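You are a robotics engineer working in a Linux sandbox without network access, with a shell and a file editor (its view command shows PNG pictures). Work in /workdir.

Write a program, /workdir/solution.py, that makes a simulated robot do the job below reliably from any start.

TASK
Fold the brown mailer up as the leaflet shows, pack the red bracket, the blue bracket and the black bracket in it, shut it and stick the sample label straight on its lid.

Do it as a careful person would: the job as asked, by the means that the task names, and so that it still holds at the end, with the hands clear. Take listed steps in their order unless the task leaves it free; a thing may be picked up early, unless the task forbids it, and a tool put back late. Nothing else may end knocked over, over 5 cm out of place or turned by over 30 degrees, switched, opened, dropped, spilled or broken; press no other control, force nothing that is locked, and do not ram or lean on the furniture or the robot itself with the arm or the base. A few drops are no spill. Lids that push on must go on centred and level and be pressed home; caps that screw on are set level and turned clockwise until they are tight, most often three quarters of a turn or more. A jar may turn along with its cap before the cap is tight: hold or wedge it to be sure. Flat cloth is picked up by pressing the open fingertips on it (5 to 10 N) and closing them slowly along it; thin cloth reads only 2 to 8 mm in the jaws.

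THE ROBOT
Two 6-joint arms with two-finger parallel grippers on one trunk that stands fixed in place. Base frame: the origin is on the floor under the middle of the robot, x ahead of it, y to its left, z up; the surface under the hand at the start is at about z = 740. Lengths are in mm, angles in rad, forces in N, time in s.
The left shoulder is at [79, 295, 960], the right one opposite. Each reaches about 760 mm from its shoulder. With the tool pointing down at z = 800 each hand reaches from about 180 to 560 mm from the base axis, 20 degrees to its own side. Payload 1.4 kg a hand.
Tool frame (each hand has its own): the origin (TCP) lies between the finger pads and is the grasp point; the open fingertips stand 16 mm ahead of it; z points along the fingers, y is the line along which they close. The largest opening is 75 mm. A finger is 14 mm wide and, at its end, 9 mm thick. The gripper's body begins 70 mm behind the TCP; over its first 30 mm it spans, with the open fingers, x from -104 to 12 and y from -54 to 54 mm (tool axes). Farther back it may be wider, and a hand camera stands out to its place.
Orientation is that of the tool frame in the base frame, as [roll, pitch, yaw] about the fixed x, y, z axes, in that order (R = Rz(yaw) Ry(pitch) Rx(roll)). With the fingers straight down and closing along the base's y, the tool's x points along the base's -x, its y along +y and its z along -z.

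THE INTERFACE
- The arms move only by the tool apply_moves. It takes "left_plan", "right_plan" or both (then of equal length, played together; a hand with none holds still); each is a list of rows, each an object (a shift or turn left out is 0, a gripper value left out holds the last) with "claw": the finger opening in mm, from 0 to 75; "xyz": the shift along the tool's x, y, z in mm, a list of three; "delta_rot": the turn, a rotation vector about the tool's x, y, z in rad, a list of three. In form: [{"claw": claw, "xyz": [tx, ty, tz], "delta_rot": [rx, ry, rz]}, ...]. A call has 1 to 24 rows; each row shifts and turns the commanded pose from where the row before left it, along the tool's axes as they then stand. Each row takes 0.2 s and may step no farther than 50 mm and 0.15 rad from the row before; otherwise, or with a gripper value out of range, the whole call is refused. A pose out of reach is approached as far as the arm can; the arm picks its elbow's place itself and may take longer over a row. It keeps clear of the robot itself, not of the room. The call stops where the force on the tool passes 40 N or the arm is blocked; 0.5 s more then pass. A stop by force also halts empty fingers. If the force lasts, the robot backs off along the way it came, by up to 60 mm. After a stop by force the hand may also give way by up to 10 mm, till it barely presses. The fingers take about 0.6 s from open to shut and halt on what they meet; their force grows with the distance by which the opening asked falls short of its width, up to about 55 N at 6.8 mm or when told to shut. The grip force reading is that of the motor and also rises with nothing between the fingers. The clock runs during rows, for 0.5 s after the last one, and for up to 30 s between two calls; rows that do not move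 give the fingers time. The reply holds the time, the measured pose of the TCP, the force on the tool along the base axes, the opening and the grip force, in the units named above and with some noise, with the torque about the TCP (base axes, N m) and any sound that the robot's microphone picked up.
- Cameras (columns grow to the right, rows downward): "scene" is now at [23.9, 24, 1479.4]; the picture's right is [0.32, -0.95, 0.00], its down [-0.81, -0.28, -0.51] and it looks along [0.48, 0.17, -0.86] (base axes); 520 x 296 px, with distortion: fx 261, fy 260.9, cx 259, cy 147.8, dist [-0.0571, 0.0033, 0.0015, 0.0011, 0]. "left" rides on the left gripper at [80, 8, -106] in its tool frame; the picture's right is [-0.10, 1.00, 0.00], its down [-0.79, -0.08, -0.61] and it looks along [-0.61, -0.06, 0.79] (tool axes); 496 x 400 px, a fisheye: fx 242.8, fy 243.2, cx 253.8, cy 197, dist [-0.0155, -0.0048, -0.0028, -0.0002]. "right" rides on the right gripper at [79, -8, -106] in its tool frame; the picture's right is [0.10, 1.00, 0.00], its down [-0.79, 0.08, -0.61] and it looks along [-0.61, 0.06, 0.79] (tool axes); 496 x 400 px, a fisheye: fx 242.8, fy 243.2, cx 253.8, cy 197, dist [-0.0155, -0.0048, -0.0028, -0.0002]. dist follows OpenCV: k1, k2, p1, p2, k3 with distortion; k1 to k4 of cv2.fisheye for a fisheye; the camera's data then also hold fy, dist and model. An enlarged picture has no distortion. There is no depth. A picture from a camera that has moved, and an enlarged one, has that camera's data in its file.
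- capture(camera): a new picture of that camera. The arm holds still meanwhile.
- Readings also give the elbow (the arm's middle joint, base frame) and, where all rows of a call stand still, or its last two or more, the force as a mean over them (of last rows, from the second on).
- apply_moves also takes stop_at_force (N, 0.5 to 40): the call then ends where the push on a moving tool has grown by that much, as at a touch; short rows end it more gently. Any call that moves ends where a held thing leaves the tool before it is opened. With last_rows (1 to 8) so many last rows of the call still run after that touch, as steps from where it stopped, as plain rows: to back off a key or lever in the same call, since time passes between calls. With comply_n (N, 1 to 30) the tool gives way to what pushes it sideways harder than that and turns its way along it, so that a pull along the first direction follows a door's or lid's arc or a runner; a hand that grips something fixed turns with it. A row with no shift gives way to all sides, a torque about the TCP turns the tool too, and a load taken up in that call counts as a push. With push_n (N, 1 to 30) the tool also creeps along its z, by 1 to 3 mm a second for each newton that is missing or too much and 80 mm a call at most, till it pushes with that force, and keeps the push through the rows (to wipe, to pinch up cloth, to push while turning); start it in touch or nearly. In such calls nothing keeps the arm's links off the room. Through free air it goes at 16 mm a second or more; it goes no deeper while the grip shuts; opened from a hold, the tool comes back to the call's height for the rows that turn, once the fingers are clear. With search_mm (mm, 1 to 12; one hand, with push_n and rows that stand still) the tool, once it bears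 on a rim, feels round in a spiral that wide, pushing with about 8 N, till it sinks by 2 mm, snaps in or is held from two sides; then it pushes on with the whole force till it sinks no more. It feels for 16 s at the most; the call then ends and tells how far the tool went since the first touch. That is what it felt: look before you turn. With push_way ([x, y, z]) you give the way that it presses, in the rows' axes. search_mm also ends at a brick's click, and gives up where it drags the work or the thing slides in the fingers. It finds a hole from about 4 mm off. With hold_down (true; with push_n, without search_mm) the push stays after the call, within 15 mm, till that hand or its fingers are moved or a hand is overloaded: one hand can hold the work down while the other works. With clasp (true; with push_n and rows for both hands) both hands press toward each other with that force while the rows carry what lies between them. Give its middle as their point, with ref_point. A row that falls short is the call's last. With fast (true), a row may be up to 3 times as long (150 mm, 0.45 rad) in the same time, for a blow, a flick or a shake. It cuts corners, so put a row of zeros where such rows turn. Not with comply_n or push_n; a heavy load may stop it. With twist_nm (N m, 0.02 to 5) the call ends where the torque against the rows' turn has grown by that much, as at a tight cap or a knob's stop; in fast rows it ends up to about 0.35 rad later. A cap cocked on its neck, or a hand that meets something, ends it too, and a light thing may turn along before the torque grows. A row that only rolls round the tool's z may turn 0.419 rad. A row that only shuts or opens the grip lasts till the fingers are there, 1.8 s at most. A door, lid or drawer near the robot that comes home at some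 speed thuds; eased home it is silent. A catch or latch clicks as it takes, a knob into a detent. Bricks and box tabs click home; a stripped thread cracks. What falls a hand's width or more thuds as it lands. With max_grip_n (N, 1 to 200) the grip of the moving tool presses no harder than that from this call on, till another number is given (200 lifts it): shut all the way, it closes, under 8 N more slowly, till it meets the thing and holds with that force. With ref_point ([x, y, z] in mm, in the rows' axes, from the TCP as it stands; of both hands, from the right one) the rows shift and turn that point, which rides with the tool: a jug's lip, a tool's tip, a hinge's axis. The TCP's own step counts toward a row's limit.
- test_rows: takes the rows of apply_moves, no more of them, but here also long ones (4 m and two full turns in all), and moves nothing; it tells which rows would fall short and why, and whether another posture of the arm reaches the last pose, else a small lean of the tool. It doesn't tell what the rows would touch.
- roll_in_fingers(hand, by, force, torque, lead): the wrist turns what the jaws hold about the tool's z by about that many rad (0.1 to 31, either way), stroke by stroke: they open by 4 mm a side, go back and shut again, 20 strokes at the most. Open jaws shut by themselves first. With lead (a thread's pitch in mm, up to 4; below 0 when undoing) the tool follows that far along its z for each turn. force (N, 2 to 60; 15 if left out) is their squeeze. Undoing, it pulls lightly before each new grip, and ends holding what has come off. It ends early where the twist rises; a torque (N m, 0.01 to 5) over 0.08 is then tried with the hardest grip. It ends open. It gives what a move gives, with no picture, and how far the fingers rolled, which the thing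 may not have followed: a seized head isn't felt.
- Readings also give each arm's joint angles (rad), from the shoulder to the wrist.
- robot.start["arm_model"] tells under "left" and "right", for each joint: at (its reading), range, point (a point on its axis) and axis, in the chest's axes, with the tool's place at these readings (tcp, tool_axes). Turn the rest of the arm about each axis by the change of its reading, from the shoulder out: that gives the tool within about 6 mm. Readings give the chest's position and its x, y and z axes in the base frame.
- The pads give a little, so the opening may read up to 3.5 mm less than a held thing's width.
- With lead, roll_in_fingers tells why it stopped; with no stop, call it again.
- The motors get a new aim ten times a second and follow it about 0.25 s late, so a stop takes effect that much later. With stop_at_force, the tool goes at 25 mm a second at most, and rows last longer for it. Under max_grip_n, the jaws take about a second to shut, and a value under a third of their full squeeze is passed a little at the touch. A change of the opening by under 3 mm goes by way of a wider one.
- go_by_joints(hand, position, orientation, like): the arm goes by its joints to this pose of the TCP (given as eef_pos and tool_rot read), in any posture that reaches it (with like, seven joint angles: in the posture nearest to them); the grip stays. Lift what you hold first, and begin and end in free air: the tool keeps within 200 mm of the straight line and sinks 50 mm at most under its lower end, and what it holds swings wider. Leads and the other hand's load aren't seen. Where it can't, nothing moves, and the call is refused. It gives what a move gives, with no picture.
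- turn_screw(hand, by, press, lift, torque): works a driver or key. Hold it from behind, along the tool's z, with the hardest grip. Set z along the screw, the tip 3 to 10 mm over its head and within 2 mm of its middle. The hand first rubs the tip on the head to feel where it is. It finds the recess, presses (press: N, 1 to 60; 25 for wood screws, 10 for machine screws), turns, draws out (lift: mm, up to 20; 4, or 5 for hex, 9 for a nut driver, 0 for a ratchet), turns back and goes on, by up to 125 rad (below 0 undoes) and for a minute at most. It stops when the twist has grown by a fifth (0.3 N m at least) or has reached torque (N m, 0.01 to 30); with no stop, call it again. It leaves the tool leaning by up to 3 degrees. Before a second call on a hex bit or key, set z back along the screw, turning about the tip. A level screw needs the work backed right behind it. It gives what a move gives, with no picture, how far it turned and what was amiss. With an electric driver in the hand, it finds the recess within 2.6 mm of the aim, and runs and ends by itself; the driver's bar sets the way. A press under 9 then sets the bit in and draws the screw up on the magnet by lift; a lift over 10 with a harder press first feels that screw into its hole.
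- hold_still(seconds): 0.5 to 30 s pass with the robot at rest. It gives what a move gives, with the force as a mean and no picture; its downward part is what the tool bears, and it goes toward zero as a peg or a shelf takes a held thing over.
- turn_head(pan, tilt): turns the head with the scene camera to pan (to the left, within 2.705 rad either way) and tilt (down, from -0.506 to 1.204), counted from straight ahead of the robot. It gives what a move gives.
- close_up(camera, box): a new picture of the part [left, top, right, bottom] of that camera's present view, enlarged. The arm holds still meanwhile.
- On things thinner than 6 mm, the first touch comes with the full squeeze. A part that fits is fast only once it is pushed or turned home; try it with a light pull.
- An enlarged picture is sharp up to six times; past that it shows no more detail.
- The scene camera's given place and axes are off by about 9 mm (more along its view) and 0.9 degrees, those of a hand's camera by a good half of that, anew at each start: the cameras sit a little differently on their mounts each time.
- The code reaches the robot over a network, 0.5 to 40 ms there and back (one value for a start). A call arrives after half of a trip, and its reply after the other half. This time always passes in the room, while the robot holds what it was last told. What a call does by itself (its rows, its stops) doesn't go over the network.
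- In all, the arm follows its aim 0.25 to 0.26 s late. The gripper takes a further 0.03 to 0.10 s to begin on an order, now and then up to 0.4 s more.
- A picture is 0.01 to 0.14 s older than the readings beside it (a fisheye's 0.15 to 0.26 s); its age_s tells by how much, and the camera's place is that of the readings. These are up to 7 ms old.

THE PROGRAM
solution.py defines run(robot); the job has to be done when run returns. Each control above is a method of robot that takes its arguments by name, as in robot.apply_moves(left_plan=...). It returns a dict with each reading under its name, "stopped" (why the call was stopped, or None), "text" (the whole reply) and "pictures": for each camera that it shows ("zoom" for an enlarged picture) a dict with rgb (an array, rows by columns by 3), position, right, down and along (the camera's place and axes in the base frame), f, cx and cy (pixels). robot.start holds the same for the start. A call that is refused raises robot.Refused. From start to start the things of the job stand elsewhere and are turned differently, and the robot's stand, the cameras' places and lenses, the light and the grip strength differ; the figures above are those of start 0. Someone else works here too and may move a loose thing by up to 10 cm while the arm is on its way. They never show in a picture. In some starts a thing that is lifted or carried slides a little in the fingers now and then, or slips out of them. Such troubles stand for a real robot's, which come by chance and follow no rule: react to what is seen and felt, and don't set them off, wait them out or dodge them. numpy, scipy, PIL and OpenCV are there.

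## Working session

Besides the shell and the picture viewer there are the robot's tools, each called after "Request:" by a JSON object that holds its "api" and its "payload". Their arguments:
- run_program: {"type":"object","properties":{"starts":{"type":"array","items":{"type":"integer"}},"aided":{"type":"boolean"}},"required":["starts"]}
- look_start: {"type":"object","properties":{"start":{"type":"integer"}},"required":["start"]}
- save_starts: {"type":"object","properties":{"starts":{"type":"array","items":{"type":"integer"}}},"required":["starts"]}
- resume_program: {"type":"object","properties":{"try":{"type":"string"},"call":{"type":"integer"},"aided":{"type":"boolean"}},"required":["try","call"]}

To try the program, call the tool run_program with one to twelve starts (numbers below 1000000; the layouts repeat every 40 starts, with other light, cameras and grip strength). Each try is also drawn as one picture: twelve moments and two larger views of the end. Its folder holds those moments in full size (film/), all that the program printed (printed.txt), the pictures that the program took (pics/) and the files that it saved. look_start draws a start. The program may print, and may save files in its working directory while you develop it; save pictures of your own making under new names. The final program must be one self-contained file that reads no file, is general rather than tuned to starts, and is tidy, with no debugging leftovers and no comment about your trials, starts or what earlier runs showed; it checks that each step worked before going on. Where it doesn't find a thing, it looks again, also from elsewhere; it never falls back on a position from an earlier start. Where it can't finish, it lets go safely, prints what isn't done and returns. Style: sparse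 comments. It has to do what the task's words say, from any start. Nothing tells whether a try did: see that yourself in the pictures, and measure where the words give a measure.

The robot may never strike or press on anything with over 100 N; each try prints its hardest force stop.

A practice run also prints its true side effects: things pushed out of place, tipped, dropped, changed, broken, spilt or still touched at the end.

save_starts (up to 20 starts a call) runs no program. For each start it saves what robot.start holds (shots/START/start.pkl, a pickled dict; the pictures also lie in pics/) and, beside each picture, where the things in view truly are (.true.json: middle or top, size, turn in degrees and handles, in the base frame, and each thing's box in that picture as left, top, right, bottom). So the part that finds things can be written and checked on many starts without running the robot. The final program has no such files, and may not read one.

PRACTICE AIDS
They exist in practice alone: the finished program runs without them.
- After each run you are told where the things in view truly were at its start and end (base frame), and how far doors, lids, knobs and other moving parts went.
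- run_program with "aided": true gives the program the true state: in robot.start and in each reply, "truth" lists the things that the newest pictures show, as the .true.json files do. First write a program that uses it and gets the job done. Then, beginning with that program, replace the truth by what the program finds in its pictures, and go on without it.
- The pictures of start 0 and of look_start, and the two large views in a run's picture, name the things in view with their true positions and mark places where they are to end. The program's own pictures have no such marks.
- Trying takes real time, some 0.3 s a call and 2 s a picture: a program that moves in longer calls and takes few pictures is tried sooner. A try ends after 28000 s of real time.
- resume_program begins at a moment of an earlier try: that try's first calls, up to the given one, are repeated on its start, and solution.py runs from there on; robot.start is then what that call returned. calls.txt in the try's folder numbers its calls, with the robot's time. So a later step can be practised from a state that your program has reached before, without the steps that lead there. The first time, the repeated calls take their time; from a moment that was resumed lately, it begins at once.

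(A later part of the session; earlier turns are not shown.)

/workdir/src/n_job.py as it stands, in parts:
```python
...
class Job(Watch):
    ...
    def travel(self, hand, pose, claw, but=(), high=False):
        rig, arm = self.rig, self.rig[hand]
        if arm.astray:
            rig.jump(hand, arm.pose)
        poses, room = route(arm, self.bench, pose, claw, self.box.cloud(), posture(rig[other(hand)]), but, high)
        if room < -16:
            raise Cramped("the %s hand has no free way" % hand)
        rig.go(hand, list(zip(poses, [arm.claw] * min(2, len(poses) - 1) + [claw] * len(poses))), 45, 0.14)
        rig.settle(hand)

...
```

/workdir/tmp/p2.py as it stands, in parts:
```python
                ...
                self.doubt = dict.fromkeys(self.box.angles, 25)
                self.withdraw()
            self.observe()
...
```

Request:
{"api": "run_program", "payload": {"starts": [26,27,28,29,30,31,32,33,34,35,37,54], "aided": true}}

```text
start 26: the program ran to its end; ended at 1327 s after 791 calls; force stops 0; side effects: none; picture: runs/136_start26/film.png
truly, at the start (base frame, mm): brown mailer middle [359.0, 222.0, 741.0], turned -115.0 degrees; red bracket middle [339.0, -134.0, 758.0], turned 114.0 degrees; brown mailer inside top [362.0, 221.0, 743.0], turned -115.0 degrees; blue bracket middle [378.0, -9.0, 758.0], turned 172.0 degrees; black bracket middle [341.0, -221.0, 758.0], turned 43.0 degrees; sample label middle [461.0, -158.0, 815.0], turned -73.0 degrees; label feeder middle [502.0, -145.0, 777.0], turned -73.0 degrees; brown mailer right outer wall middle [308.0, 111.0, 741.0], turned to -0.0 degrees (shut 90.0, open 0.0); brown mailer right wall top middle [294.0, 81.0, 741.0], turned to 0.0 degrees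 (shut 90.0, open 0.0); pallet bracket middle [370.0, -323.0, 762.0], turned -93.0 degrees; brown mailer right front ear middle [234.0, 153.0, 741.0], turned to -0.0 degrees (shut 90.0, open 0.0); brown mailer right inner wall middle [281.0, 52.0, 741.0], turned to 0.0 degrees (shut 90.0, open 0.0); brown mailer right back ear middle [388.0, 83.0, 741.0], turned to 0.0 degrees (shut 90.0, open 0.0); pallet bracket middle [470.0, -323.0, 762.0], turned -88.0 degrees; brown mailer front wall middle [281.0, 258.0, 741.0], turned to 0.0 degrees (shut 90.0, open 0.0); brown mailer back wall middle [437.0, 187.0, 741.0], turned to -0.0 degrees (shut 90.0, open 0.0)
truly, at the end (base frame, mm): brown mailer middle [381.0, 423.0, 801.0], turned -78.0 degrees; red bracket middle [339.0, -134.0, 758.0], turned 114.0 degrees; brown mailer inside top [383.0, 423.0, 798.0], turned -78.0 degrees; blue bracket middle [324.0, 7.0, 750.0], turned -168.0 degrees; black bracket middle [341.0, -221.0, 758.0], turned 43.0 degrees; sample label middle [462.0, -158.0, 815.0], turned -73.0 degrees; brown mailer front wall middle [403.0, 430.0, 863.0], turned to 84.8 degrees (shut 90.0, open 0.0); brown mailer right front ear middle [426.0, 338.0, 842.0], turned to 82.1 degrees (shut 90.0, open 0.0); brown mailer right outer wall middle [413.0, 305.0, 807.0], turned to 13.7 degrees (shut 90.0, open 0.0); brown mailer right wall top middle [429.0, 278.0, 809.0], turned to 53.2 degrees (shut 90.0, open 0.0); brown mailer right inner wall middle [460.0, 282.0, 812.0], turned to 18.5 degrees (shut 90.0, open 0.0); pallet bracket middle [370.0, -323.0, 762.0], turned -93.0 degrees; pallet bracket middle [370.0, -377.0, 762.0], turned -90.0 degrees; brown mailer left outer wall middle [390.0, 520.0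, 800.0], turned to 89.5 degrees (shut 90.0, open 0.0); pallet bracket middle [370.0, -431.0, 762.0], turned -87.0 degrees; shallow bracket tray middle [420.0, -377.0, 747.0], turned -90.0 degrees
truly, parts that move: brown mailer right outer wall turns from 90 (shut) to 0 (open) degrees: -0 at the start, -0.4 to 91.9 on the way, 13.7 at the end; brown mailer right wall top turns from 90 (shut) to 0 (open) degrees: 0 at the start, -0.6 to 92.3 on the way, 53.2 at the end; brown mailer right front ear turns from 90 (shut) to 0 (open) degrees: -0 at the start, -22.2 to 141.7 on the way, 82.1 at the end; brown mailer right inner wall turns from 90 (shut) to 0 (open) degrees: 0 at the start, -2.9 to 78.9 on the way, 18.5 at the end; brown mailer right back ear turns from 90 (shut) to 0 (open) degrees: 0 at the start, -31.5 to 138.9 on the way, 80.2 at the end; brown mailer front wall turns from 90 (shut) to 0 (open) degrees: 0 at the start, 0 to 146.2 on the way, 84.8 at the end; brown mailer back wall turns from 90 (shut) to 0 (open) degrees: -0 at the start, -0.4 to 146.5 on the way, 85.8 at the end; brown mailer left front ear turns from 90 (shut) to 0 (open) degrees: -0 at the start, -22.2 to 144.4 on the way, 89.4 at the end

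start 27: the program ran to its end; ended at 1440 s after 850 calls; force stops 1, the hardest at 40 N; side effects: sample black on the floor; picture: runs/136_start27/film.png
truly, at the start (base frame, mm): brown mailer middle [505.0, 308.0, 741.0], turned -86.0 degrees; red bracket middle [400.0, 29.0, 758.0], turned -75.0 degrees; brown mailer inside top [509.0, 308.0, 743.0], turned -86.0 degrees; blue bracket middle [542.0, 23.0, 758.0], turned -50.0 degrees; black bracket middle [413.0, -59.0, 758.0], turned -154.0 degrees; sample label middle [622.0, -44.0, 815.0], turned -88.0 degrees; brown mailer right front ear middle [430.0, 187.0, 741.0], turned to -0.0 degrees (shut 90.0, open 0.0); brown mailer front wall middle [420.0, 302.0, 741.0], turned to 0.0 degrees (shut 90.0, open 0.0); pallet bracket middle [470.0, -331.0, 762.0], turned -87.0 degrees; brown mailer right outer wall middle [514.0, 186.0, 741.0], turned to -0.0 degrees (shut 90.0, open 0.0); brown mailer right wall top middle [517.0, 153.0, 741.0], turned to 0.0 degrees (shut 90.0, open 0.0); pallet bracket middle [470.0, -277.0, 762.0], turned -90.0 degrees; brown mailer left front ear middle [413.0, 416.0, 741.0], turned to -0.0 degrees (shut 90.0, open 0.0); brown mailer right inner wall middle [519.0, 122.0, 741.0], turned to 0.0 degrees (shut 90.0, open 0.0); pallet bracket middle [470.0, -223.0, 762.0], turned -93.0 degrees; shallow bracket tray middle [520.0, -277.0, 747.0], turned -90.0 degrees
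truly, at the end (base frame, mm): brown mailer middle [432.0, 107.0, 741.0], turned -89.0 degrees; red bracket middle [390.0, -140.0, 758.0], turned -90.0 degrees; brown mailer inside top [436.0, 107.0, 743.0], turned -89.0 degrees; blue bracket middle [555.0, -65.0, 758.0], turned -95.0 degrees; black bracket middle [-225.0, 619.0, 10.0], turned 139.0 degrees; sample label middle [622.0, -44.0, 815.0], turned -88.0 degrees; brown mailer left lid wing middle [495.0, 212.0, 855.0], turned to 1.2 degrees (shut 90.0, open 0.0); brown mailer left wall top middle [430.0, 198.0, 800.0], turned to 81.3 degrees (shut 90.0, open 0.0); brown mailer tuck flap middle [504.0, 109.0, 934.0], turned to 0.0 degrees (shut 90.0, open 0.0); brown mailer left front ear middle [396.0, 197.0, 771.0], turned to 89.5 degrees (shut 90.0, open 0.0); brown mailer left outer wall middle [430.0, 201.0, 771.0], turned to 89.5 degrees (shut 90.0, open 0.0); brown mailer left inner wall middle [430.0, 194.0, 772.0], turned to 97.9 degrees (shut 90.0, open 0.0); pallet bracket middle [470.0, -331.0, 762.0], turned -87.0 degrees; pallet bracket middle [470.0, -277.0, 762.0], turned -90.0 degrees; brown mailer left back ear middle [464.0, 198.0, 771.0], turned to 89.5 degrees (shut 90.0, open 0.0); brown mailer lid middle [497.0, 108.0, 854.0], turned to 0.5 degrees (shut 90.0, open 0.0)
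truly, parts that move: brown mailer right front ear turns from 90 (shut) to 0 (open) degrees: -0 at the start, -16.5 to 136.2 on the way, 89.5 at the end; brown mailer front wall turns from 90 (shut) to 0 (open) degrees: 0 at the start, 0 to 144 on the way, 85.1 at the end; brown mailer right outer wall turns from 90 (shut) to 0 (open) degrees: -0 at the start, -0.1 to 90.6 on the way, 89.6 at the end; brown mailer right wall top turns from 90 (shut) to 0 (open) degrees: 0 at the start, -0.1 to 94.4 on the way, 80 at the end; brown mailer left front ear turns from 90 (shut) to 0 (open) degrees: -0 at the start, -16.5 to 139.1 on the way, 89.5 at the end; brown mailer right inner wall turns from 90 (shut) to 0 (open) degrees: 0 at the start, -12.3 to 110 on the way, 99.1 at the end; brown mailer left outer wall turns from 90 (shut) to 0 (open) degrees: -0 at the start, -0.1 to 90.5 on the way, 89.5 at the end; brown mailer left wall top turns from 90 (shut) to 0 (open) degrees: 0 at the start, -0.1 to 93.9 on the way, 81.3 at the end

start 28: the program ran to its end; ended at 1597 s after 999 calls; force stops 1, the hardest at 40 N; side effects: none; picture: runs/136_start28/film.png
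truly, at the start (base frame, mm): brown mailer middle [420.0, 157.0, 741.0], turned -74.0 degrees; red bracket middle [578.0, -227.0, 758.0], turned -92.0 degrees; brown mailer inside top [424.0, 158.0, 743.0], turned -74.0 degrees; blue bracket middle [454.0, -134.0, 758.0], turned -53.0 degrees; black bracket middle [411.0, -236.0, 758.0], turned -66.0 degrees; sample label middle [620.0, -106.0, 815.0], turned -74.0 degrees; brown mailer front wall middle [338.0, 133.0, 741.0], turned to 0.0 degrees (shut 90.0, open 0.0); brown mailer right front ear middle [371.0, 23.0, 741.0], turned to -0.0 degrees (shut 90.0, open 0.0); brown mailer right outer wall middle [454.0, 39.0, 741.0], turned to -0.0 degrees (shut 90.0, open 0.0); brown mailer left front ear middle [307.0, 244.0, 741.0], turned to -0.0 degrees (shut 90.0, open 0.0); brown mailer right wall top middle [463.0, 8.0, 741.0], turned to 0.0 degrees (shut 90.0, open 0.0); pallet bracket middle [420.0, -373.0, 762.0], turned -93.0 degrees; brown mailer right inner wall middle [472.0, -22.0, 741.0], turned to 0.0 degrees (shut 90.0, open 0.0); brown mailer left outer wall middle [386.0, 275.0, 741.0], turned to -0.0 degrees (shut 90.0, open 0.0); brown mailer back wall middle [502.0, 181.0, 741.0], turned to -0.0 degrees (shut 90.0, open 0.0); brown mailer right back ear middle [533.0, 70.0, 741.0], turned to 0.0 degrees (shut 90.0, open 0.0)
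truly, at the end (base frame, mm): brown mailer middle [394.0, 44.0, 741.0], turned -98.0 degrees; red bracket middle [578.0, -227.0, 758.0], turned -92.0 degrees; brown mailer inside top [398.0, 43.0, 743.0], turned -98.0 degrees; blue bracket middle [454.0, -134.0, 758.0], turned -53.0 degrees; black bracket middle [398.0, 86.0, 761.0], turned -98.0 degrees; sample label middle [620.0, -106.0, 815.0], turned -74.0 degrees; pallet bracket middle [420.0, -373.0, 762.0], turned -93.0 degrees; brown mailer left lid wing middle [470.0, 138.0, 855.0], turned to 0.8 degrees (shut 90.0, open 0.0); pallet bracket middle [420.0, -427.0, 762.0], turned -90.0 degrees; brown mailer left wall top middle [405.0, 133.0, 800.0], turned to 83.0 degrees (shut 90.0, open 0.0); pallet bracket middle [420.0, -481.0, 762.0], turned -87.0 degrees; brown mailer right lid wing middle [447.0, -67.0, 855.0], turned to -8.1 degrees (shut 90.0, open 0.0); brown mailer tuck flap middle [461.0, 35.0, 934.0], turned to 0.0 degrees (shut 90.0, open 0.0); brown mailer left outer wall middle [406.0, 136.0, 771.0], turned to 89.5 degrees (shut 90.0, open 0.0); shallow bracket tray middle [470.0, -427.0, 747.0], turned -90.0 degrees; brown mailer left inner wall middle [405.0, 129.0, 772.0], turned to 96.2 degrees (shut 90.0, open 0.0)
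truly, parts that move: brown mailer front wall turns from 90 (shut) to 0 (open) degrees: 0 at the start, 0 to 146.2 on the way, 88.6 at the end; brown mailer right front ear turns from 90 (shut) to 0 (open) degrees: -0 at the start, -22.4 to 135.8 on the way, 89.5 at the end; brown mailer right outer wall turns from 90 (shut) to 0 (open) degrees: -0 at the start, -0 to 90.6 on the way, 89.6 at the end; brown mailer left front ear turns from 90 (shut) to 0 (open) degrees: -0 at the start, -22.4 to 144.6 on the way, 89.5 at the end; brown mailer right wall top turns from 90 (shut) to 0 (open) degrees: 0 at the start, -0.6 to 97.7 on the way, 80.4 at the end; brown mailer right inner wall turns from 90 (shut) to 0 (open) degrees: 0 at the start, -7.5 to 110 on the way, 98.8 at the end; brown mailer left outer wall turns from 90 (shut) to 0 (open) degrees: -0 at the start, -0 to 90.6 on the way, 89.5 at the end; brown mailer back wall turns from 90 (shut) to 0 (open) degrees: -0 at the start, -0.6 to 146.5 on the way, 85.5 at the end

start 29: the program ran to its end; ended at 1746 s after 981 calls; force stops 0; side effects: none; picture: runs/136_start29/film.png
truly, at the start (base frame, mm): brown mailer middle [486.0, 194.0, 741.0], turned 18.0 degrees; red bracket middle [297.0, -23.0, 758.0], turned -38.0 degrees; brown mailer inside top [485.0, 198.0, 743.0], turned 18.0 degrees; blue bracket middle [532.0, -200.0, 758.0], turned -91.0 degrees; black bracket middle [380.0, -186.0, 758.0], turned -62.0 degrees; sample label middle [568.0, -62.0, 815.0], turned -81.0 degrees; brown mailer left outer wall middle [370.0, 156.0, 741.0], turned to -0.0 degrees (shut 90.0, open 0.0); brown mailer left back ear middle [350.0, 238.0, 741.0], turned to 0.0 degrees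 (shut 90.0, open 0.0); brown mailer left wall top middle [339.0, 146.0, 741.0], turned to 0.0 degrees (shut 90.0, open 0.0); brown mailer left inner wall middle [309.0, 136.0, 741.0], turned to 0.0 degrees (shut 90.0, open 0.0); pallet bracket middle [370.0, -427.0, 762.0], turned -90.0 degrees; pallet bracket middle [370.0, -481.0, 762.0], turned -87.0 degrees; brown mailer left front ear middle [403.0, 78.0, 741.0], turned to -0.0 degrees (shut 90.0, open 0.0); brown mailer left lid wing middle [334.0, 324.0, 741.0], turned to 0.0 degrees (shut 90.0, open 0.0); brown mailer back wall middle [459.0, 276.0, 741.0], turned to -0.0 degrees (shut 90.0, open 0.0); pallet bracket middle [370.0, -373.0, 762.0], turned -93.0 degrees
truly, at the end (base frame, mm): brown mailer middle [425.0, -137.0, 741.0], turned -100.0 degrees; sample label middle [420.0, -155.0, 799.0], turned -99.0 degrees; brown mailer right wall top middle [410.0, -226.0, 800.0], turned to 79.8 degrees (shut 90.0, open 0.0); pallet bracket middle [370.0, -373.0, 762.0], turned -93.0 degrees; brown mailer right front ear middle [375.0, -220.0, 772.0], turned to 89.5 degrees (shut 90.0, open 0.0); pallet bracket middle [370.0, -427.0, 762.0], turned -90.0 degrees; brown mailer right outer wall middle [409.0, -229.0, 771.0], turned to 89.6 degrees (shut 90.0, open 0.0); brown mailer right inner wall middle [410.0, -222.0, 772.0], turned to 99.4 degrees (shut 90.0, open 0.0); brown mailer right lid wing middle [412.0, -213.0, 776.0], turned to 103.2 degrees (shut 90.0, open 0.0); pallet bracket middle [370.0, -481.0, 762.0], turned -87.0 degrees; pallet bracket middle [470.0, -373.0, 762.0], turned -88.0 degrees; shallow bracket tray middle [420.0, -427.0, 747.0], turned -90.0 degrees; brown mailer lid middle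 [425.0, -137.0, 797.0], turned to 91.1 degrees (shut 90.0, open 0.0); pallet bracket middle [470.0, -427.0, 762.0], turned -92.0 degrees; brown mailer front wall middle [366.0, -127.0, 770.0], turned to 83.6 degrees (shut 90.0, open 0.0); brown mailer tuck flap middle [371.0, -128.0, 769.0], turned to 88.3 degrees (shut 90.0, open 0.0)
truly, parts that move: brown mailer left outer wall turns from 90 (shut) to 0 (open) degrees: -0 at the start, -0 to 90.4 on the way, 89.5 at the end; brown mailer left back ear turns from 90 (shut) to 0 (open) degrees: 0 at the start, -24.6 to 150.2 on the way, 89.5 at the end; brown mailer left wall top turns from 90 (shut) to 0 (open) degrees: 0 at the start, -0.1 to 109.4 on the way, 85.6 at the end; brown mailer left inner wall turns from 90 (shut) to 0 (open) degrees: 0 at the start, -5.9 to 98.6 on the way, 93.7 at the end; brown mailer left front ear turns from 90 (shut) to 0 (open) degrees: -0 at the start, -12.7 to 142.8 on the way, 89.8 at the end; brown mailer left lid wing turns from 90 (shut) to 0 (open) degrees: 0 at the start, -0.7 to 172 on the way, 103.2 at the end; brown mailer back wall turns from 90 (shut) to 0 (open) degrees: -0 at the start, -0.7 to 146.6 on the way, 91.3 at the end; brown mailer lid turns from 90 (shut) to 0 (open) degrees: -0 at the start, -2.3 to 91.1 on the way, 91.1 at the end

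start 30: the program ran to its end; ended at 1286 s after 654 calls; force stops 1, the hardest at 40 N; side effects: none; picture: runs/136_start30/film.png
truly, at the start (base frame, mm): brown mailer middle [429.0, 249.0, 741.0], turned -115.0 degrees; red bracket middle [388.0, -96.0, 758.0], turned -167.0 degrees; brown mailer inside top [432.0, 248.0, 743.0], turned -115.0 degrees; blue bracket middle [404.0, -185.0, 758.0], turned -84.0 degrees; black bracket middle [310.0, -97.0, 758.0], turned 86.0 degrees; sample label middle [497.0, -62.0, 815.0], turned -115.0 degrees; pallet bracket middle [370.0, -431.0, 762.0], turned -87.0 degrees; brown mailer right front ear middle [304.0, 181.0, 741.0], turned to -0.0 degrees (shut 90.0, open 0.0); brown mailer front wall middle [352.0, 286.0, 741.0], turned to 0.0 degrees (shut 90.0, open 0.0); pallet bracket middle [370.0, -377.0, 762.0], turned -90.0 degrees; brown mailer right outer wall middle [377.0, 139.0, 741.0], turned to -0.0 degrees (shut 90.0, open 0.0); pallet bracket middle [470.0, -431.0, 762.0], turned -89.0 degrees; brown mailer right wall top middle [363.0, 109.0, 741.0], turned to 0.0 degrees (shut 90.0, open 0.0); shallow bracket tray middle [420.0, -377.0, 747.0], turned -90.0 degrees; brown mailer right inner wall middle [349.0, 81.0, 741.0], turned to 0.0 degrees (shut 90.0, open 0.0); pallet bracket middle [470.0, -377.0, 762.0], turned -92.0 degrees
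truly, at the end (base frame, mm): brown mailer middle [386.0, -22.0, 741.0], turned -89.0 degrees; red bracket middle [376.0, -275.0, 758.0], turned -90.0 degrees; brown mailer inside top [390.0, -22.0, 743.0], turned -89.0 degrees; blue bracket middle [390.0, -251.0, 758.0], turned -89.0 degrees; black bracket middle [293.0, -173.0, 758.0], turned 87.0 degrees; pallet bracket middle [370.0, -323.0, 762.0], turned -93.0 degrees; pallet bracket middle [370.0, -377.0, 762.0], turned -90.0 degrees; pallet bracket middle [370.0, -431.0, 762.0], turned -87.0 degrees; brown mailer right lid wing middle [455.0, -124.0, 855.0], turned to -8.0 degrees (shut 90.0, open 0.0); shallow bracket tray middle [420.0, -377.0, 747.0], turned -90.0 degrees; pallet bracket middle [470.0, -323.0, 762.0], turned -88.0 degrees; pallet bracket middle [470.0, -377.0, 762.0], turned -92.0 degrees; brown mailer left lid wing middle [450.0, 82.0, 855.0], turned to 1.4 degrees (shut 90.0, open 0.0); brown mailer right inner wall middle [388.0, -208.0, 742.0], turned to 0.2 degrees (shut 90.0, open 0.0); brown mailer right front ear middle [324.0, -137.0, 769.0], turned to -8.2 degrees (shut 90.0, open 0.0); pallet bracket middle [470.0, -431.0, 762.0], turned -89.0 degrees
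truly, parts that move: brown mailer right front ear turns from 90 (shut) to 0 (open) degrees: -0 at the start, -22.6 to -0 on the way, -8.2 at the end; brown mailer front wall turns from 90 (shut) to 0 (open) degrees: 0 at the start, 0 to 144.5 on the way, 83.7 at the end; brown mailer right outer wall turns from 90 (shut) to 0 (open) degrees: -0 at the start, -0 to 4.9 on the way, 0.1 at the end; brown mailer right wall top turns from 90 (shut) to 0 (open) degrees: 0 at the start, -0.1 to 1.1 on the way, 0.8 at the end; brown mailer right inner wall turns from 90 (shut) to 0 (open) degrees: 0 at the start, -0.1 to 0.3 on the way, 0.2 at the end; brown mailer left front ear turns from 90 (shut) to 0 (open) degrees: -0 at the start, -22.6 to 140.1 on the way, 89.4 at the end; brown mailer left outer wall turns from 90 (shut) to 0 (open) degrees: -0 at the start, -0.1 to 91.4 on the way, 89.5 at the end; brown mailer back wall turns from 90 (shut) to 0 (open) degrees: -0 at the start, -0.3 to 146.5 on the way, 85.1 at the end

start 31: the program ran to its end; ended at 1884 s after 1098 calls; force stops 0; side effects: none; picture: runs/136_start31/film.png
truly, at the start (base frame, mm): brown mailer middle [462.0, 99.0, 741.0], turned 10.0 degrees; red bracket middle [339.0, -274.0, 758.0], turned 93.0 degrees; brown mailer inside top [461.0, 103.0, 743.0], turned 10.0 degrees; blue bracket middle [324.0, -80.0, 758.0], turned -126.0 degrees; black bracket middle [515.0, -137.0, 758.0], turned -88.0 degrees; sample label middle [439.0, -268.0, 815.0], turned -82.0 degrees; brown mailer left inner wall middle [278.0, 67.0, 741.0], turned to 0.0 degrees (shut 90.0, open 0.0); brown mailer left wall top middle [309.0, 73.0, 741.0], turned to 0.0 degrees (shut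 90.0, open 0.0); brown mailer left outer wall middle [341.0, 78.0, 741.0], turned to -0.0 degrees (shut 90.0, open 0.0); label feeder middle [482.0, -263.0, 777.0], turned -82.0 degrees; brown mailer left back ear middle [334.0, 162.0, 741.0], turned to 0.0 degrees (shut 90.0, open 0.0); brown mailer left front ear middle [363.0, -3.0, 741.0], turned to -0.0 degrees (shut 90.0, open 0.0); pallet bracket middle [370.0, -423.0, 762.0], turned -93.0 degrees; brown mailer left lid wing middle [331.0, 249.0, 741.0], turned to 0.0 degrees (shut 90.0, open 0.0); brown mailer back wall middle [447.0, 183.0, 741.0], turned to -0.0 degrees (shut 90.0, open 0.0); pallet bracket middle [470.0, -423.0, 762.0], turned -88.0 degrees
truly, at the end (base frame, mm): brown mailer middle [423.0, -47.0, 741.0], turned -98.0 degrees; red bracket middle [423.0, -48.0, 761.0], turned 83.0 degrees; brown mailer inside top [427.0, -47.0, 743.0], turned -98.0 degrees; blue bracket middle [440.0, -5.0, 761.0], turned -99.0 degrees; black bracket middle [418.0, -90.0, 761.0], turned -99.0 degrees; sample label middle [439.0, -268.0, 815.0], turned -82.0 degrees; brown mailer right lid wing middle [456.0, -130.0, 857.0], turned to 103.6 degrees (shut 90.0, open 0.0); pallet bracket middle [370.0, -423.0, 762.0], turned -93.0 degrees; label feeder middle [482.0, -263.0, 777.0], turned -82.0 degrees; brown mailer right wall top middle [410.0, -136.0, 800.0], turned to 79.2 degrees (shut 90.0, open 0.0); pallet bracket middle [370.0, -477.0, 762.0], turned -90.0 degrees; brown mailer tuck flap middle [473.0, -54.0, 925.0], turned to 53.8 degrees (shut 90.0, open 0.0); pallet bracket middle [470.0, -423.0, 762.0], turned -88.0 degrees; brown mailer right front ear middle [377.0, -131.0, 771.0], turned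 to 89.5 degrees (shut 90.0, open 0.0); brown mailer right outer wall middle [410.0, -139.0, 771.0], turned to 89.6 degrees (shut 90.0, open 0.0); brown mailer right inner wall middle [411.0, -132.0, 772.0], turned to 100.0 degrees (shut 90.0, open 0.0)
truly, parts that move: brown mailer left inner wall turns from 90 (shut) to 0 (open) degrees: 0 at the start, -6.9 to 109 on the way, 94.9 at the end; brown mailer left wall top turns from 90 (shut) to 0 (open) degrees: 0 at the start, -0.1 to 98.8 on the way, 84.3 at the end; brown mailer left outer wall turns from 90 (shut) to 0 (open) degrees: -0 at the start, -0 to 90.5 on the way, 89.5 at the end; brown mailer left back ear turns from 90 (shut) to 0 (open) degrees: 0 at the start, -25.7 to 150.9 on the way, 89.5 at the end; brown mailer left front ear turns from 90 (shut) to 0 (open) degrees: -0 at the start, -27.9 to 143.9 on the way, 89.5 at the end; brown mailer left lid wing turns from 90 (shut) to 0 (open) degrees: 0 at the start, -0.3 to 6.6 on the way, -0 at the end; brown mailer back wall turns from 90 (shut) to 0 (open) degrees: -0 at the start, -0.5 to 147 on the way, 86.4 at the end; brown mailer tuck flap turns from 90 (shut) to 0 (open) degrees: -0 at the start, -0 to 94.4 on the way, 53.8 at the end

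start 32: the program ran to its end; ended at 1800 s after 1034 calls; force stops 1, the hardest at 40 N; side effects: none; picture: runs/136_start32/film.png
truly, at the start (base frame, mm): brown mailer middle [440.0, 287.0, 741.0], turned -79.0 degrees; red bracket middle [562.0, 115.0, 758.0], turned 15.0 degrees; brown mailer inside top [444.0, 288.0, 743.0], turned -79.0 degrees; blue bracket middle [538.0, -72.0, 758.0], turned -12.0 degrees; black bracket middle [442.0, -130.0, 758.0], turned 5.0 degrees; sample label middle [598.0, -54.0, 815.0], turned -85.0 degrees; brown mailer front wall middle [357.0, 270.0, 741.0], turned to 0.0 degrees (shut 90.0, open 0.0); brown mailer right front ear middle [380.0, 158.0, 741.0], turned to -0.0 degrees (shut 90.0, open 0.0); brown mailer right outer wall middle [464.0, 167.0, 741.0], turned to -0.0 degrees (shut 90.0, open 0.0); brown mailer right wall top middle [471.0, 136.0, 741.0], turned to 0.0 degrees (shut 90.0, open 0.0); brown mailer left front ear middle [335.0, 383.0, 741.0], turned to -0.0 degrees (shut 90.0, open 0.0); brown mailer back wall middle [524.0, 304.0, 741.0], turned to -0.0 degrees (shut 90.0, open 0.0); brown mailer right inner wall middle [477.0, 104.0, 741.0], turned to 0.0 degrees (shut 90.0, open 0.0); brown mailer left outer wall middle [416.0, 407.0, 741.0], turned to -0.0 degrees (shut 90.0, open 0.0); brown mailer right back ear middle [545.0, 192.0, 741.0], turned to 0.0 degrees (shut 90.0, open 0.0); brown mailer left wall top middle [409.0, 439.0, 741.0], turned to 0.0 degrees (shut 90.0, open 0.0)
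truly, at the end (base frame, mm): brown mailer middle [421.0, 109.0, 741.0], turned -89.0 degrees; red bracket middle [429.0, 144.0, 761.0], turned 89.0 degrees; brown mailer inside top [425.0, 109.0, 743.0], turned -89.0 degrees; blue bracket middle [499.0, -39.0, 758.0], turned -57.0 degrees; black bracket middle [537.0, -154.0, 758.0], turned -40.0 degrees; sample label middle [598.0, -54.0, 815.0], turned -85.0 degrees; brown mailer left lid wing middle [485.0, 214.0, 855.0], turned to 1.0 degrees (shut 90.0, open 0.0); brown mailer left wall top middle [420.0, 199.0, 800.0], turned to 82.0 degrees (shut 90.0, open 0.0); brown mailer tuck flap middle [495.0, 111.0, 934.0], turned to -0.0 degrees (shut 90.0, open 0.0); brown mailer left front ear middle [385.0, 199.0, 772.0], turned to 89.4 degrees (shut 90.0, open 0.0); brown mailer left outer wall middle [419.0, 203.0, 771.0], turned to 89.5 degrees (shut 90.0, open 0.0); brown mailer left inner wall middle [420.0, 196.0, 772.0], turned to 97.3 degrees (shut 90.0, open 0.0); pallet bracket middle [470.0, -331.0, 762.0], turned -87.0 degrees; pallet bracket middle [470.0, -277.0, 762.0], turned -90.0 degrees; brown mailer left back ear middle [454.0, 200.0, 771.0], turned to 89.4 degrees (shut 90.0, open 0.0); brown mailer lid middle [488.0, 111.0, 854.0], turned to 0.3 degrees (shut 90.0, open 0.0)
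truly, parts that move: brown mailer front wall turns from 90 (shut) to 0 (open) degrees: 0 at the start, 0 to 145.1 on the way, 84.2 at the end; brown mailer right front ear turns from 90 (shut) to 0 (open) degrees: -0 at the start, -19.3 to 144.6 on the way, 89.5 at the end; brown mailer right outer wall turns from 90 (shut) to 0 (open) degrees: -0 at the start, -0.1 to 92.3 on the way, 89.6 at the end; brown mailer right wall top turns from 90 (shut) to 0 (open) degrees: 0 at the start, -0.3 to 89.4 on the way, 79.4 at the end; brown mailer left front ear turns from 90 (shut) to 0 (open) degrees: -0 at the start, -19.3 to 143.4 on the way, 89.4 at the end; brown mailer back wall turns from 90 (shut) to 0 (open) degrees: -0 at the start, -0.6 to 146.1 on the way, 84.8 at the end; brown mailer right inner wall turns from 90 (shut) to 0 (open) degrees: 0 at the start, -11.4 to 109.4 on the way, 99.8 at the end; brown mailer left outer wall turns from 90 (shut) to 0 (open) degrees: -0 at the start, -0 to 90.7 on the way, 89.5 at the end

start 33: the program ran to its end; ended at 1534 s after 922 calls; force stops 1, the hardest at 40 N; side effects: none; picture: runs/136_start33/film.png
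truly, at the start (base frame, mm): brown mailer middle [400.0, 306.0, 741.0], turned -115.0 degrees; red bracket middle [465.0, 52.0, 758.0], turned -23.0 degrees; brown mailer inside top [404.0, 304.0, 743.0], turned -115.0 degrees; blue bracket middle [328.0, -170.0, 758.0], turned 78.0 degrees; black bracket middle [306.0, 26.0, 758.0], turned 122.0 degrees; sample label middle [423.0, -95.0, 815.0], turned -97.0 degrees; brown mailer right front ear middle [276.0, 237.0, 741.0], turned to -0.0 degrees (shut 90.0, open 0.0); label feeder middle [465.0, -101.0, 777.0], turned -97.0 degrees; brown mailer front wall middle [323.0, 342.0, 741.0], turned to 0.0 degrees (shut 90.0, open 0.0); brown mailer right outer wall middle [349.0, 195.0, 741.0], turned to -0.0 degrees (shut 90.0, open 0.0); brown mailer right wall top middle [335.0, 165.0, 741.0], turned to 0.0 degrees (shut 90.0, open 0.0); brown mailer right inner wall middle [322.0, 137.0, 741.0], turned to 0.0 degrees (shut 90.0, open 0.0); pallet bracket middle [370.0, -273.0, 762.0], turned -93.0 degrees; brown mailer right back ear middle [428.0, 167.0, 741.0], turned to 0.0 degrees (shut 90.0, open 0.0); brown mailer left front ear middle [372.0, 446.0, 741.0], turned to -0.0 degrees (shut 90.0, open 0.0); brown mailer back wall middle [478.0, 270.0, 741.0], turned to -0.0 degrees (shut 90.0, open 0.0)
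truly, at the end (base frame, mm): brown mailer middle [429.0, 282.0, 741.0], turned -90.0 degrees; red bracket middle [305.0, -76.0, 758.0], turned 132.0 degrees; brown mailer inside top [433.0, 282.0, 743.0], turned -90.0 degrees; blue bracket middle [328.0, -170.0, 758.0], turned 78.0 degrees; black bracket middle [272.0, -373.0, 758.0], turned 91.0 degrees; sample label middle [423.0, -95.0, 815.0], turned -97.0 degrees; brown mailer tuck flap middle [509.0, 282.0, 933.0], turned to -0.9 degrees (shut 90.0, open 0.0); brown mailer left lid wing middle [495.0, 385.0, 855.0], turned to 11.8 degrees (shut 90.0, open 0.0); pallet bracket middle [370.0, -327.0, 762.0], turned -90.0 degrees; brown mailer left wall top middle [430.0, 372.0, 800.0], turned to 78.2 degrees (shut 90.0, open 0.0); brown mailer lid middle [499.0, 282.0, 854.0], turned to -0.2 degrees (shut 90.0, open 0.0); pallet bracket middle [370.0, -381.0, 762.0], turned -87.0 degrees; pallet bracket middle [370.0, -273.0, 762.0], turned -93.0 degrees; brown mailer left front ear middle [395.0, 372.0, 772.0], turned to 89.4 degrees (shut 90.0, open 0.0); brown mailer front wall middle [369.0, 282.0, 770.0], turned to 83.2 degrees (shut 90.0, open 0.0); shallow bracket tray middle [420.0, -327.0, 747.0], turned -90.0 degrees
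truly, parts that move: brown mailer right front ear turns from 90 (shut) to 0 (open) degrees: -0 at the start, -11.8 to 124.7 on the way, 73.1 at the end; brown mailer front wall turns from 90 (shut) to 0 (open) degrees: 0 at the start, 0 to 142 on the way, 83.2 at the end; brown mailer right outer wall turns from 90 (shut) to 0 (open) degrees: -0 at the start, -0.3 to 1.7 on the way, 0 at the end; brown mailer right wall top turns from 90 (shut) to 0 (open) degrees: 0 at the start, 0 to 1.1 on the way, 0.6 at the end; brown mailer right inner wall turns from 90 (shut) to 0 (open) degrees: 0 at the start, -0.1 to 1.2 on the way, 0.7 at the end; brown mailer right back ear turns from 90 (shut) to 0 (open) degrees: 0 at the start, -30.2 to 151.1 on the way, 88.7 at the end; brown mailer left front ear turns from 90 (shut) to 0 (open) degrees: -0 at the start, -11.8 to 145.2 on the way, 89.4 at the end; brown mailer back wall turns from 90 (shut) to 0 (open) degrees: -0 at the start, -0.4 to 146 on the way, 83.3 at the end

start 34: the program ran to its end; ended at 1842 s after 1003 calls; force stops 0; side effects: none; picture: runs/136_start34/film.png
truly, at the start (base frame, mm): brown mailer middle [514.0, 278.0, 741.0], turned 41.0 degrees; red bracket middle [455.0, 33.0, 758.0], turned 95.0 degrees; brown mailer inside top [511.0, 281.0, 743.0], turned 41.0 degrees; blue bracket middle [392.0, -70.0, 758.0], turned -60.0 degrees; black bracket middle [387.0, -172.0, 758.0], turned -58.0 degrees; sample label middle [534.0, -110.0, 815.0], turned -104.0 degrees; brown mailer left inner wall middle [373.0, 155.0, 741.0], turned to 0.0 degrees (shut 90.0, open 0.0); brown mailer left wall top middle [397.0, 176.0, 741.0], turned to 0.0 degrees (shut 90.0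, open 0.0); brown mailer left back ear middle [372.0, 265.0, 741.0], turned to 0.0 degrees (shut 90.0, open 0.0); brown mailer left outer wall middle [422.0, 197.0, 741.0], turned to -0.0 degrees (shut 90.0, open 0.0); brown mailer left lid wing middle [324.0, 338.0, 741.0], turned to 0.0 degrees (shut 90.0, open 0.0); brown mailer left front ear middle [483.0, 139.0, 741.0], turned to -0.0 degrees (shut 90.0, open 0.0); brown mailer back wall middle [457.0, 342.0, 741.0], turned to -0.0 degrees (shut 90.0, open 0.0); pallet bracket middle [420.0, -381.0, 762.0], turned -87.0 degrees; brown mailer lid middle [402.0, 405.0, 741.0], turned to -0.0 degrees (shut 90.0, open 0.0); pallet bracket middle [420.0, -327.0, 762.0], turned -90.0 degrees
truly, at the end (base frame, mm): brown mailer middle [420.0, 124.0, 741.0], turned -81.0 degrees; red bracket middle [428.0, 169.0, 761.0], turned -82.0 degrees; brown mailer inside top [424.0, 125.0, 743.0], turned -81.0 degrees; blue bracket middle [438.0, 87.0, 761.0], turned 100.0 degrees; black bracket middle [427.0, 128.0, 761.0], turned -76.0 degrees; sample label middle [534.0, -110.0, 815.0], turned -104.0 degrees; brown mailer left lid wing middle [426.0, 203.0, 843.0], turned to 103.4 degrees (shut 90.0, open 0.0); brown mailer tuck flap middle [411.0, 123.0, 906.0], turned to 53.7 degrees (shut 90.0, open 0.0); brown mailer left wall top middle [406.0, 213.0, 800.0], turned to 84.5 degrees (shut 90.0, open 0.0); brown mailer left front ear middle [373.0, 208.0, 771.0], turned to 89.5 degrees (shut 90.0, open 0.0); pallet bracket middle [420.0, -327.0, 762.0], turned -90.0 degrees; brown mailer lid middle [457.0, 130.0, 850.0], turned to 26.3 degrees (shut 90.0, open 0.0); brown mailer left outer wall middle [405.0, 216.0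, 771.0], turned to 89.5 degrees (shut 90.0, open 0.0); pallet bracket middle [420.0, -381.0, 762.0], turned -87.0 degrees; brown mailer left inner wall middle [406.0, 209.0, 772.0], turned to 94.8 degrees (shut 90.0, open 0.0); pallet bracket middle [420.0, -273.0, 762.0], turned -93.0 degrees
truly, parts that move: brown mailer left inner wall turns from 90 (shut) to 0 (open) degrees: 0 at the start, -5.3 to 105.6 on the way, 94.8 at the end; brown mailer left wall top turns from 90 (shut) to 0 (open) degrees: 0 at the start, -0.1 to 109.8 on the way, 84.5 at the end; brown mailer left back ear turns from 90 (shut) to 0 (open) degrees: 0 at the start, -25.4 to 147 on the way, 89.5 at the end; brown mailer left outer wall turns from 90 (shut) to 0 (open) degrees: -0 at the start, -0 to 90.4 on the way, 89.5 at the end; brown mailer left lid wing turns from 90 (shut) to 0 (open) degrees: 0 at the start, -1.4 to 172 on the way, 103.4 at the end; brown mailer left front ear turns from 90 (shut) to 0 (open) degrees: -0 at the start, -21.3 to 147 on the way, 89.5 at the end; brown mailer back wall turns from 90 (shut) to 0 (open) degrees: -0 at the start, -0.4 to 146.8 on the way, 87.1 at the end; brown mailer lid turns from 90 (shut) to 0 (open) degrees: -0 at the start, -1.8 to 48.3 on the way, 26.3 at the end

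start 35: the program ran to its end; ended at 1955 s after 1076 calls; force stops 0; side effects: none; picture: runs/136_start35/film.png
truly, at the start (base frame, mm): brown mailer middle [448.0, 314.0, 741.0], turned -90.0 degrees; red bracket middle [392.0, 26.0, 758.0], turned 13.0 degrees; brown mailer inside top [452.0, 314.0, 743.0], turned -90.0 degrees; blue bracket middle [507.0, 3.0, 758.0], turned 16.0 degrees; black bracket middle [402.0, -64.0, 758.0], turned -68.0 degrees; sample label middle [588.0, -48.0, 815.0], turned -97.0 degrees; brown mailer front wall middle [362.0, 313.0, 741.0], turned to 0.0 degrees (shut 90.0, open 0.0); brown mailer right front ear middle [364.0, 198.0, 741.0], turned to -0.0 degrees (shut 90.0, open 0.0); pallet bracket middle [420.0, -331.0, 762.0], turned -87.0 degrees; pallet bracket middle [420.0, -277.0, 762.0], turned -90.0 degrees; brown mailer right outer wall middle [449.0, 191.0, 741.0], turned to -0.0 degrees (shut 90.0, open 0.0); brown mailer left front ear middle [363.0, 428.0, 741.0], turned to -0.0 degrees (shut 90.0, open 0.0); brown mailer right wall top middle [449.0, 159.0, 741.0], turned to 0.0 degrees (shut 90.0, open 0.0); brown mailer right inner wall middle [449.0, 127.0, 741.0], turned to 0.0 degrees (shut 90.0, open 0.0); pallet bracket middle [420.0, -223.0, 762.0], turned -93.0 degrees; shallow bracket tray middle [470.0, -277.0, 747.0], turned -90.0 degrees
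truly, at the end (base frame, mm): brown mailer middle [442.0, 103.0, 741.0], turned -79.0 degrees; red bracket middle [437.0, 59.0, 761.0], turned -80.0 degrees; brown mailer inside top [446.0, 103.0, 743.0], turned -79.0 degrees; blue bracket middle [442.0, 102.0, 761.0], turned 100.0 degrees; black bracket middle [434.0, 141.0, 761.0], turned -79.0 degrees; sample label middle [588.0, -48.0, 815.0], turned -97.0 degrees; brown mailer left lid wing middle [448.0, 182.0, 845.0], turned to 103.5 degrees (shut 90.0, open 0.0); brown mailer tuck flap middle [439.0, 102.0, 909.0], turned to 53.5 degrees (shut 90.0, open 0.0); brown mailer left wall top middle [426.0, 191.0, 800.0], turned to 81.1 degrees (shut 90.0, open 0.0); pallet bracket middle [420.0, -342.0, 762.0], turned -89.0 degrees; pallet bracket middle [422.0, -288.0, 762.0], turned -92.0 degrees; brown mailer left front ear middle [394.0, 185.0, 770.0], turned to 89.5 degrees (shut 90.0, open 0.0); brown mailer left outer wall middle [425.0, 194.0, 771.0], turned to 89.6 degrees (shut 90.0, open 0.0); pallet bracket middle [423.0, -234.0, 762.0], turned -95.0 degrees; brown mailer left inner wall middle [427.0, 187.0, 772.0], turned to 98.1 degrees (shut 90.0, open 0.0); brown mailer lid middle [482.0, 110.0, 851.0], turned to 23.2 degrees (shut 90.0, open 0.0)
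truly, parts that move: brown mailer front wall turns from 90 (shut) to 0 (open) degrees: 0 at the start, 0 to 145.7 on the way, 87.6 at the end; brown mailer right front ear turns from 90 (shut) to 0 (open) degrees: -0 at the start, -26 to 135.4 on the way, 89.5 at the end; brown mailer right outer wall turns from 90 (shut) to 0 (open) degrees: -0 at the start, -0 to 90.5 on the way, 89.6 at the end; brown mailer left front ear turns from 90 (shut) to 0 (open) degrees: -0 at the start, -26 to 138.6 on the way, 89.5 at the end; brown mailer right wall top turns from 90 (shut) to 0 (open) degrees: 0 at the start, -0.3 to 92.2 on the way, 79.7 at the end; brown mailer right inner wall turns from 90 (shut) to 0 (open) degrees: 0 at the start, -12.1 to 110.1 on the way, 99.5 at the end; brown mailer left outer wall turns from 90 (shut) to 0 (open) degrees: -0 at the start, -0 to 90.4 on the way, 89.6 at the end; brown mailer left wall top turns from 90 (shut) to 0 (open) degrees: 0 at the start, -0.1 to 91.6 on the way, 81.1 at the end

start 37: the program ran to its end; ended at 1502 s after 850 calls; force stops 2, the hardest at 40 N; side effects: sample blue on the floor; picture: runs/136_start37/film.png
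truly, at the start (base frame, mm): brown mailer middle [501.0, 258.0, 741.0], turned -85.0 degrees; red bracket middle [646.0, 54.0, 758.0], turned -16.0 degrees; brown mailer inside top [505.0, 258.0, 743.0], turned -85.0 degrees; blue bracket middle [483.0, -73.0, 758.0], turned 90.0 degrees; black bracket middle [612.0, -158.0, 758.0], turned 50.0 degrees; sample label middle [735.0, 38.0, 815.0], turned -102.0 degrees; brown mailer front wall middle [416.0, 250.0, 741.0], turned to 0.0 degrees (shut 90.0, open 0.0); brown mailer right front ear middle [428.0, 136.0, 741.0], turned to -0.0 degrees (shut 90.0, open 0.0); brown mailer left front ear middle [406.0, 364.0, 741.0], turned to -0.0 degrees (shut 90.0, open 0.0); brown mailer right outer wall middle [513.0, 136.0, 741.0], turned to -0.0 degrees (shut 90.0, open 0.0); pallet bracket middle [520.0, -381.0, 762.0], turned -87.0 degrees; brown mailer left outer wall middle [490.0, 380.0, 741.0], turned to -0.0 degrees (shut 90.0, open 0.0); brown mailer right wall top middle [516.0, 104.0, 741.0], turned to 0.0 degrees (shut 90.0, open 0.0); pallet bracket middle [520.0, -327.0, 762.0], turned -90.0 degrees; brown mailer left wall top middle [486.0, 412.0, 741.0], turned to 0.0 degrees (shut 90.0, open 0.0); brown mailer right inner wall middle [519.0, 72.0, 741.0], turned to 0.0 degrees (shut 90.0, open 0.0)
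truly, at the end (base frame, mm): brown mailer middle [469.0, 70.0, 741.0], turned -91.0 degrees; red bracket middle [470.0, 70.0, 761.0], turned 91.0 degrees; brown mailer inside top [473.0, 70.0, 743.0], turned -91.0 degrees; blue bracket middle [244.0, -404.0, 10.0], turned 82.0 degrees; black bracket middle [468.0, 114.0, 761.0], turned -92.0 degrees; sample label middle [735.0, 38.0, 815.0], turned -102.0 degrees; brown mailer left lid wing middle [534.0, 172.0, 855.0], turned to 1.1 degrees (shut 90.0, open 0.0); brown mailer left wall top middle [471.0, 160.0, 800.0], turned to 85.7 degrees (shut 90.0, open 0.0); brown mailer left front ear middle [437.0, 161.0, 771.0], turned to 89.4 degrees (shut 90.0, open 0.0); brown mailer left outer wall middle [471.0, 164.0, 771.0], turned to 89.5 degrees (shut 90.0, open 0.0); brown mailer tuck flap middle [538.0, 69.0, 934.0], turned to -0.0 degrees (shut 90.0, open 0.0); brown mailer left inner wall middle [471.0, 156.0, 772.0], turned to 93.6 degrees (shut 90.0, open 0.0); pallet bracket middle [520.0, -328.0, 762.0], turned -90.0 degrees; pallet bracket middle [520.0, -382.0, 762.0], turned -87.0 degrees; pallet bracket middle [520.0, -274.0, 762.0], turned -93.0 degrees; brown mailer front wall middle [410.0, 71.0, 770.0], turned to 84.9 degrees (shut 90.0, open 0.0)
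truly, parts that move: brown mailer front wall turns from 90 (shut) to 0 (open) degrees: 0 at the start, 0 to 146.1 on the way, 84.9 at the end; brown mailer right front ear turns from 90 (shut) to 0 (open) degrees: -0 at the start, -27 to 138 on the way, 89.5 at the end; brown mailer left front ear turns from 90 (shut) to 0 (open) degrees: -0 at the start, -27 to 132.8 on the way, 89.4 at the end; brown mailer right outer wall turns from 90 (shut) to 0 (open) degrees: -0 at the start, -0.1 to 90.5 on the way, 89.6 at the end; brown mailer left outer wall turns from 90 (shut) to 0 (open) degrees: -0 at the start, -0 to 90.4 on the way, 89.5 at the end; brown mailer right wall top turns from 90 (shut) to 0 (open) degrees: 0 at the start, -0.6 to 103.2 on the way, 79.7 at the end; brown mailer left wall top turns from 90 (shut) to 0 (open) degrees: 0 at the start, 0 to 109.6 on the way, 85.7 at the end; brown mailer right inner wall turns from 90 (shut) to 0 (open) degrees: 0 at the start, -1.3 to 111.3 on the way, 99.5 at the end

start 54: the program ran to its end; ended at 1144 s after 616 calls; force stops 0; side effects: none; picture: runs/136_start54/film.png
truly, at the start (base frame, mm): brown mailer middle [427.0, 281.0, 741.0], turned -118.0 degrees; red bracket middle [506.0, -126.0, 758.0], turned -99.0 degrees; brown mailer inside top [431.0, 279.0, 743.0], turned -118.0 degrees; blue bracket middle [465.0, 37.0, 758.0], turned -95.0 degrees; black bracket middle [395.0, -26.0, 758.0], turned -92.0 degrees; sample label middle [611.0, -14.0, 815.0], turned -77.0 degrees; pallet bracket middle [420.0, -331.0, 762.0], turned -87.0 degrees; brown mailer right front ear middle [298.0, 220.0, 741.0], turned to -0.0 degrees (shut 90.0, open 0.0); brown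 mailer right wall top middle [354.0, 145.0, 741.0], turned to 0.0 degrees (shut 90.0, open 0.0); brown mailer right inner wall middle [338.0, 117.0, 741.0], turned to 0.0 degrees (shut 90.0, open 0.0); pallet bracket middle [420.0, -277.0, 762.0], turned -90.0 degrees; brown mailer right outer wall middle [369.0, 173.0, 741.0], turned to -0.0 degrees (shut 90.0, open 0.0); brown mailer front wall middle [352.0, 322.0, 741.0], turned to 0.0 degrees (shut 90.0, open 0.0); pallet bracket middle [420.0, -223.0, 762.0], turned -93.0 degrees; shallow bracket tray middle [470.0, -277.0, 747.0], turned -90.0 degrees; brown mailer right back ear middle [447.0, 140.0, 741.0], turned to 0.0 degrees (shut 90.0, open 0.0)
truly, at the end (base frame, mm): brown mailer middle [410.0, 77.0, 741.0], turned -91.0 degrees; red bracket middle [301.0, -335.0, 758.0], turned 126.0 degrees; brown mailer inside top [414.0, 77.0, 743.0], turned -91.0 degrees; blue bracket middle [297.0, -285.0, 758.0], turned -57.0 degrees; black bracket middle [470.0, -115.0, 758.0], turned -5.0 degrees; sample label middle [611.0, -14.0, 815.0], turned -77.0 degrees; brown mailer left lid wing middle [476.0, 179.0, 855.0], turned to 1.4 degrees (shut 90.0, open 0.0); brown mailer left wall top middle [412.0, 168.0, 800.0], turned to 86.9 degrees (shut 90.0, open 0.0); pallet bracket middle [421.0, -336.0, 762.0], turned -86.0 degrees; brown mailer tuck flap middle [479.0, 76.0, 934.0], turned to 0.1 degrees (shut 90.0, open 0.0); pallet bracket middle [419.0, -282.0, 762.0], turned -89.0 degrees; brown mailer left outer wall middle [412.0, 171.0, 771.0], turned to 89.5 degrees (shut 90.0, open 0.0); brown mailer left inner wall middle [412.0, 164.0, 771.0], turned to 92.4 degrees (shut 90.0, open 0.0); pallet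 bracket middle [418.0, -228.0, 762.0], turned -92.0 degrees; brown mailer left back ear middle [446.0, 167.0, 771.0], turned to 89.5 degrees (shut 90.0, open 0.0); shallow bracket tray middle [469.0, -283.0, 747.0], turned -88.0 degrees
truly, parts that move: brown mailer right front ear turns from 90 (shut) to 0 (open) degrees: -0 at the start, -23.5 to -0 on the way, -7.3 at the end; brown mailer right wall top turns from 90 (shut) to 0 (open) degrees: 0 at the start, -0.1 to 0.3 on the way, 0.2 at the end; brown mailer right inner wall turns from 90 (shut) to 0 (open) degrees: 0 at the start, -0.1 to 0 on the way, -0.1 at the end; brown mailer right outer wall turns from 90 (shut) to 0 (open) degrees: -0 at the start, -0 to 3.9 on the way, 0 at the end; brown mailer front wall turns from 90 (shut) to 0 (open) degrees: 0 at the start, 0 to 144.9 on the way, 86.6 at the end; brown mailer right back ear turns from 90 (shut) to 0 (open) degrees: 0 at the start, -30.9 to 12.2 on the way, -11.6 at the end; brown mailer left front ear turns from 90 (shut) to 0 (open) degrees: -0 at the start, -23.5 to 145.3 on the way, 89.5 at the end; brown mailer left outer wall turns from 90 (shut) to 0 (open) degrees: -0 at the start, -0 to 90.5 on the way, 89.5 at the end
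```

```bash
cd /workdir; cat > tmp/fl.py <<'E'
import sys,subprocess,re
run=sys.argv[1]
for s in sys.argv[2:]:
    s,_,a=s.partition(':')
    t=subprocess.run(['python3','lg.py','%s:%s'%(run,s),a or '0'],capture_output=True,text=True).stdout
    t=re.sub(r'; #\d+ (\(\S+ \S+ \S+\) d\d )?((\w+=-?\d+) ?)*(?=;|\n)','',t); t=re.sub(r' (lfe|rfe|lbe|rbe|tuck|lt|li|rt|ri)=-?\d+','',t); t=t.replace(' []','').replace('hand has no','no').replace(' hand)',')').replace('withdraw','wd')
    print(t.strip())
E
python3 tmp/fl.py 136 26:560 30:480 54:480 33:560
```

```text
== 136:26 
close_side rig #647 1622s; place stay 8 7s; #776 (407 212 -86) d14 ro=93; ERR#776 rt:73/55 rbe:87/98 rfe:84/98 ri:83/18; ERR#791 rt:73/53 ri:83/18 ro:93/14 pose(385 421 -78) 9views
GAVE UP mailer doesn't lie on bench as it should
== 136:30 ; [504] heard: click, click | (left): 40N; #510 (397 173 -100) d13 lo=89
tuck_ears rig #519 1353s; place (380 -20 -90) -9 ['-14', '-15'] 182s; in tuck_ear
WTT tuck right ears in: right no room; wd #608
tuck_ears rig #625 1694s; red bracket in right off [4. 7.] -1.0; no red bracket in scene; in carry
WTT tuck right ears in: right no room; wd #633
tuck_ears rig #640 1822s; in carry
WTT tuck right ears in: right no room; wd #640; ERR#647 ri:16/0
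tuck_ears rig #647 1918s; in carry
WTT tuck right ears in: right no room; wd #647
tuck_ears rig #654 2043s
== 136:54 ; wd #539
tuck_ears rig #551 1387s; no red bracket in scene; blue bracket in scene off [-1. 13.] 1.0; carry right room 2; in carry
WTT tuck right ears in: right no room; wd #595
tuck_ears rig #602 1573s; in carry
WTT tuck right ears in: right no room; wd #602
tuck_ears rig #609 1660s; in carry
WTT tuck right ears in: right no room; wd #609
tuck_ears rig #616 1792s
== 136:33 
raise_flap rig #579 1399s; place (380 255 -80) 13 ['-6'] 19s; [610] (right): arm was blocked (hand on something outside); #614(x2); #627(x3)
WTT raise right flap: a side flap stays flat; wd #653
raise_flap rig #671 1648s; place stay 12 ['-8'] 4s(x2); #692(x2); [712] (left): 40N; [715] (right): arm was blocked (hand on something outside); #722(x2)
WTT raise right flap: a side flap stays flat; wd #732
raise_flap rig #750 1866s; place (420 280 -90) 25 ['-102'] 22s; #753 lid=0 lw=14(x3); #788(x2); #801(x3); #815(x2)
WTT raise right flap: a side flap stays flat; wd #825
raise_flap rig #843 2124s; place stay 12 ['-113'] 3s(x3); #864(x2); #880(x3); #894 lw=12(x2)
WTT raise right flap: a side flap stays flat; wd #904
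raise_flap rig #922 2293s
```

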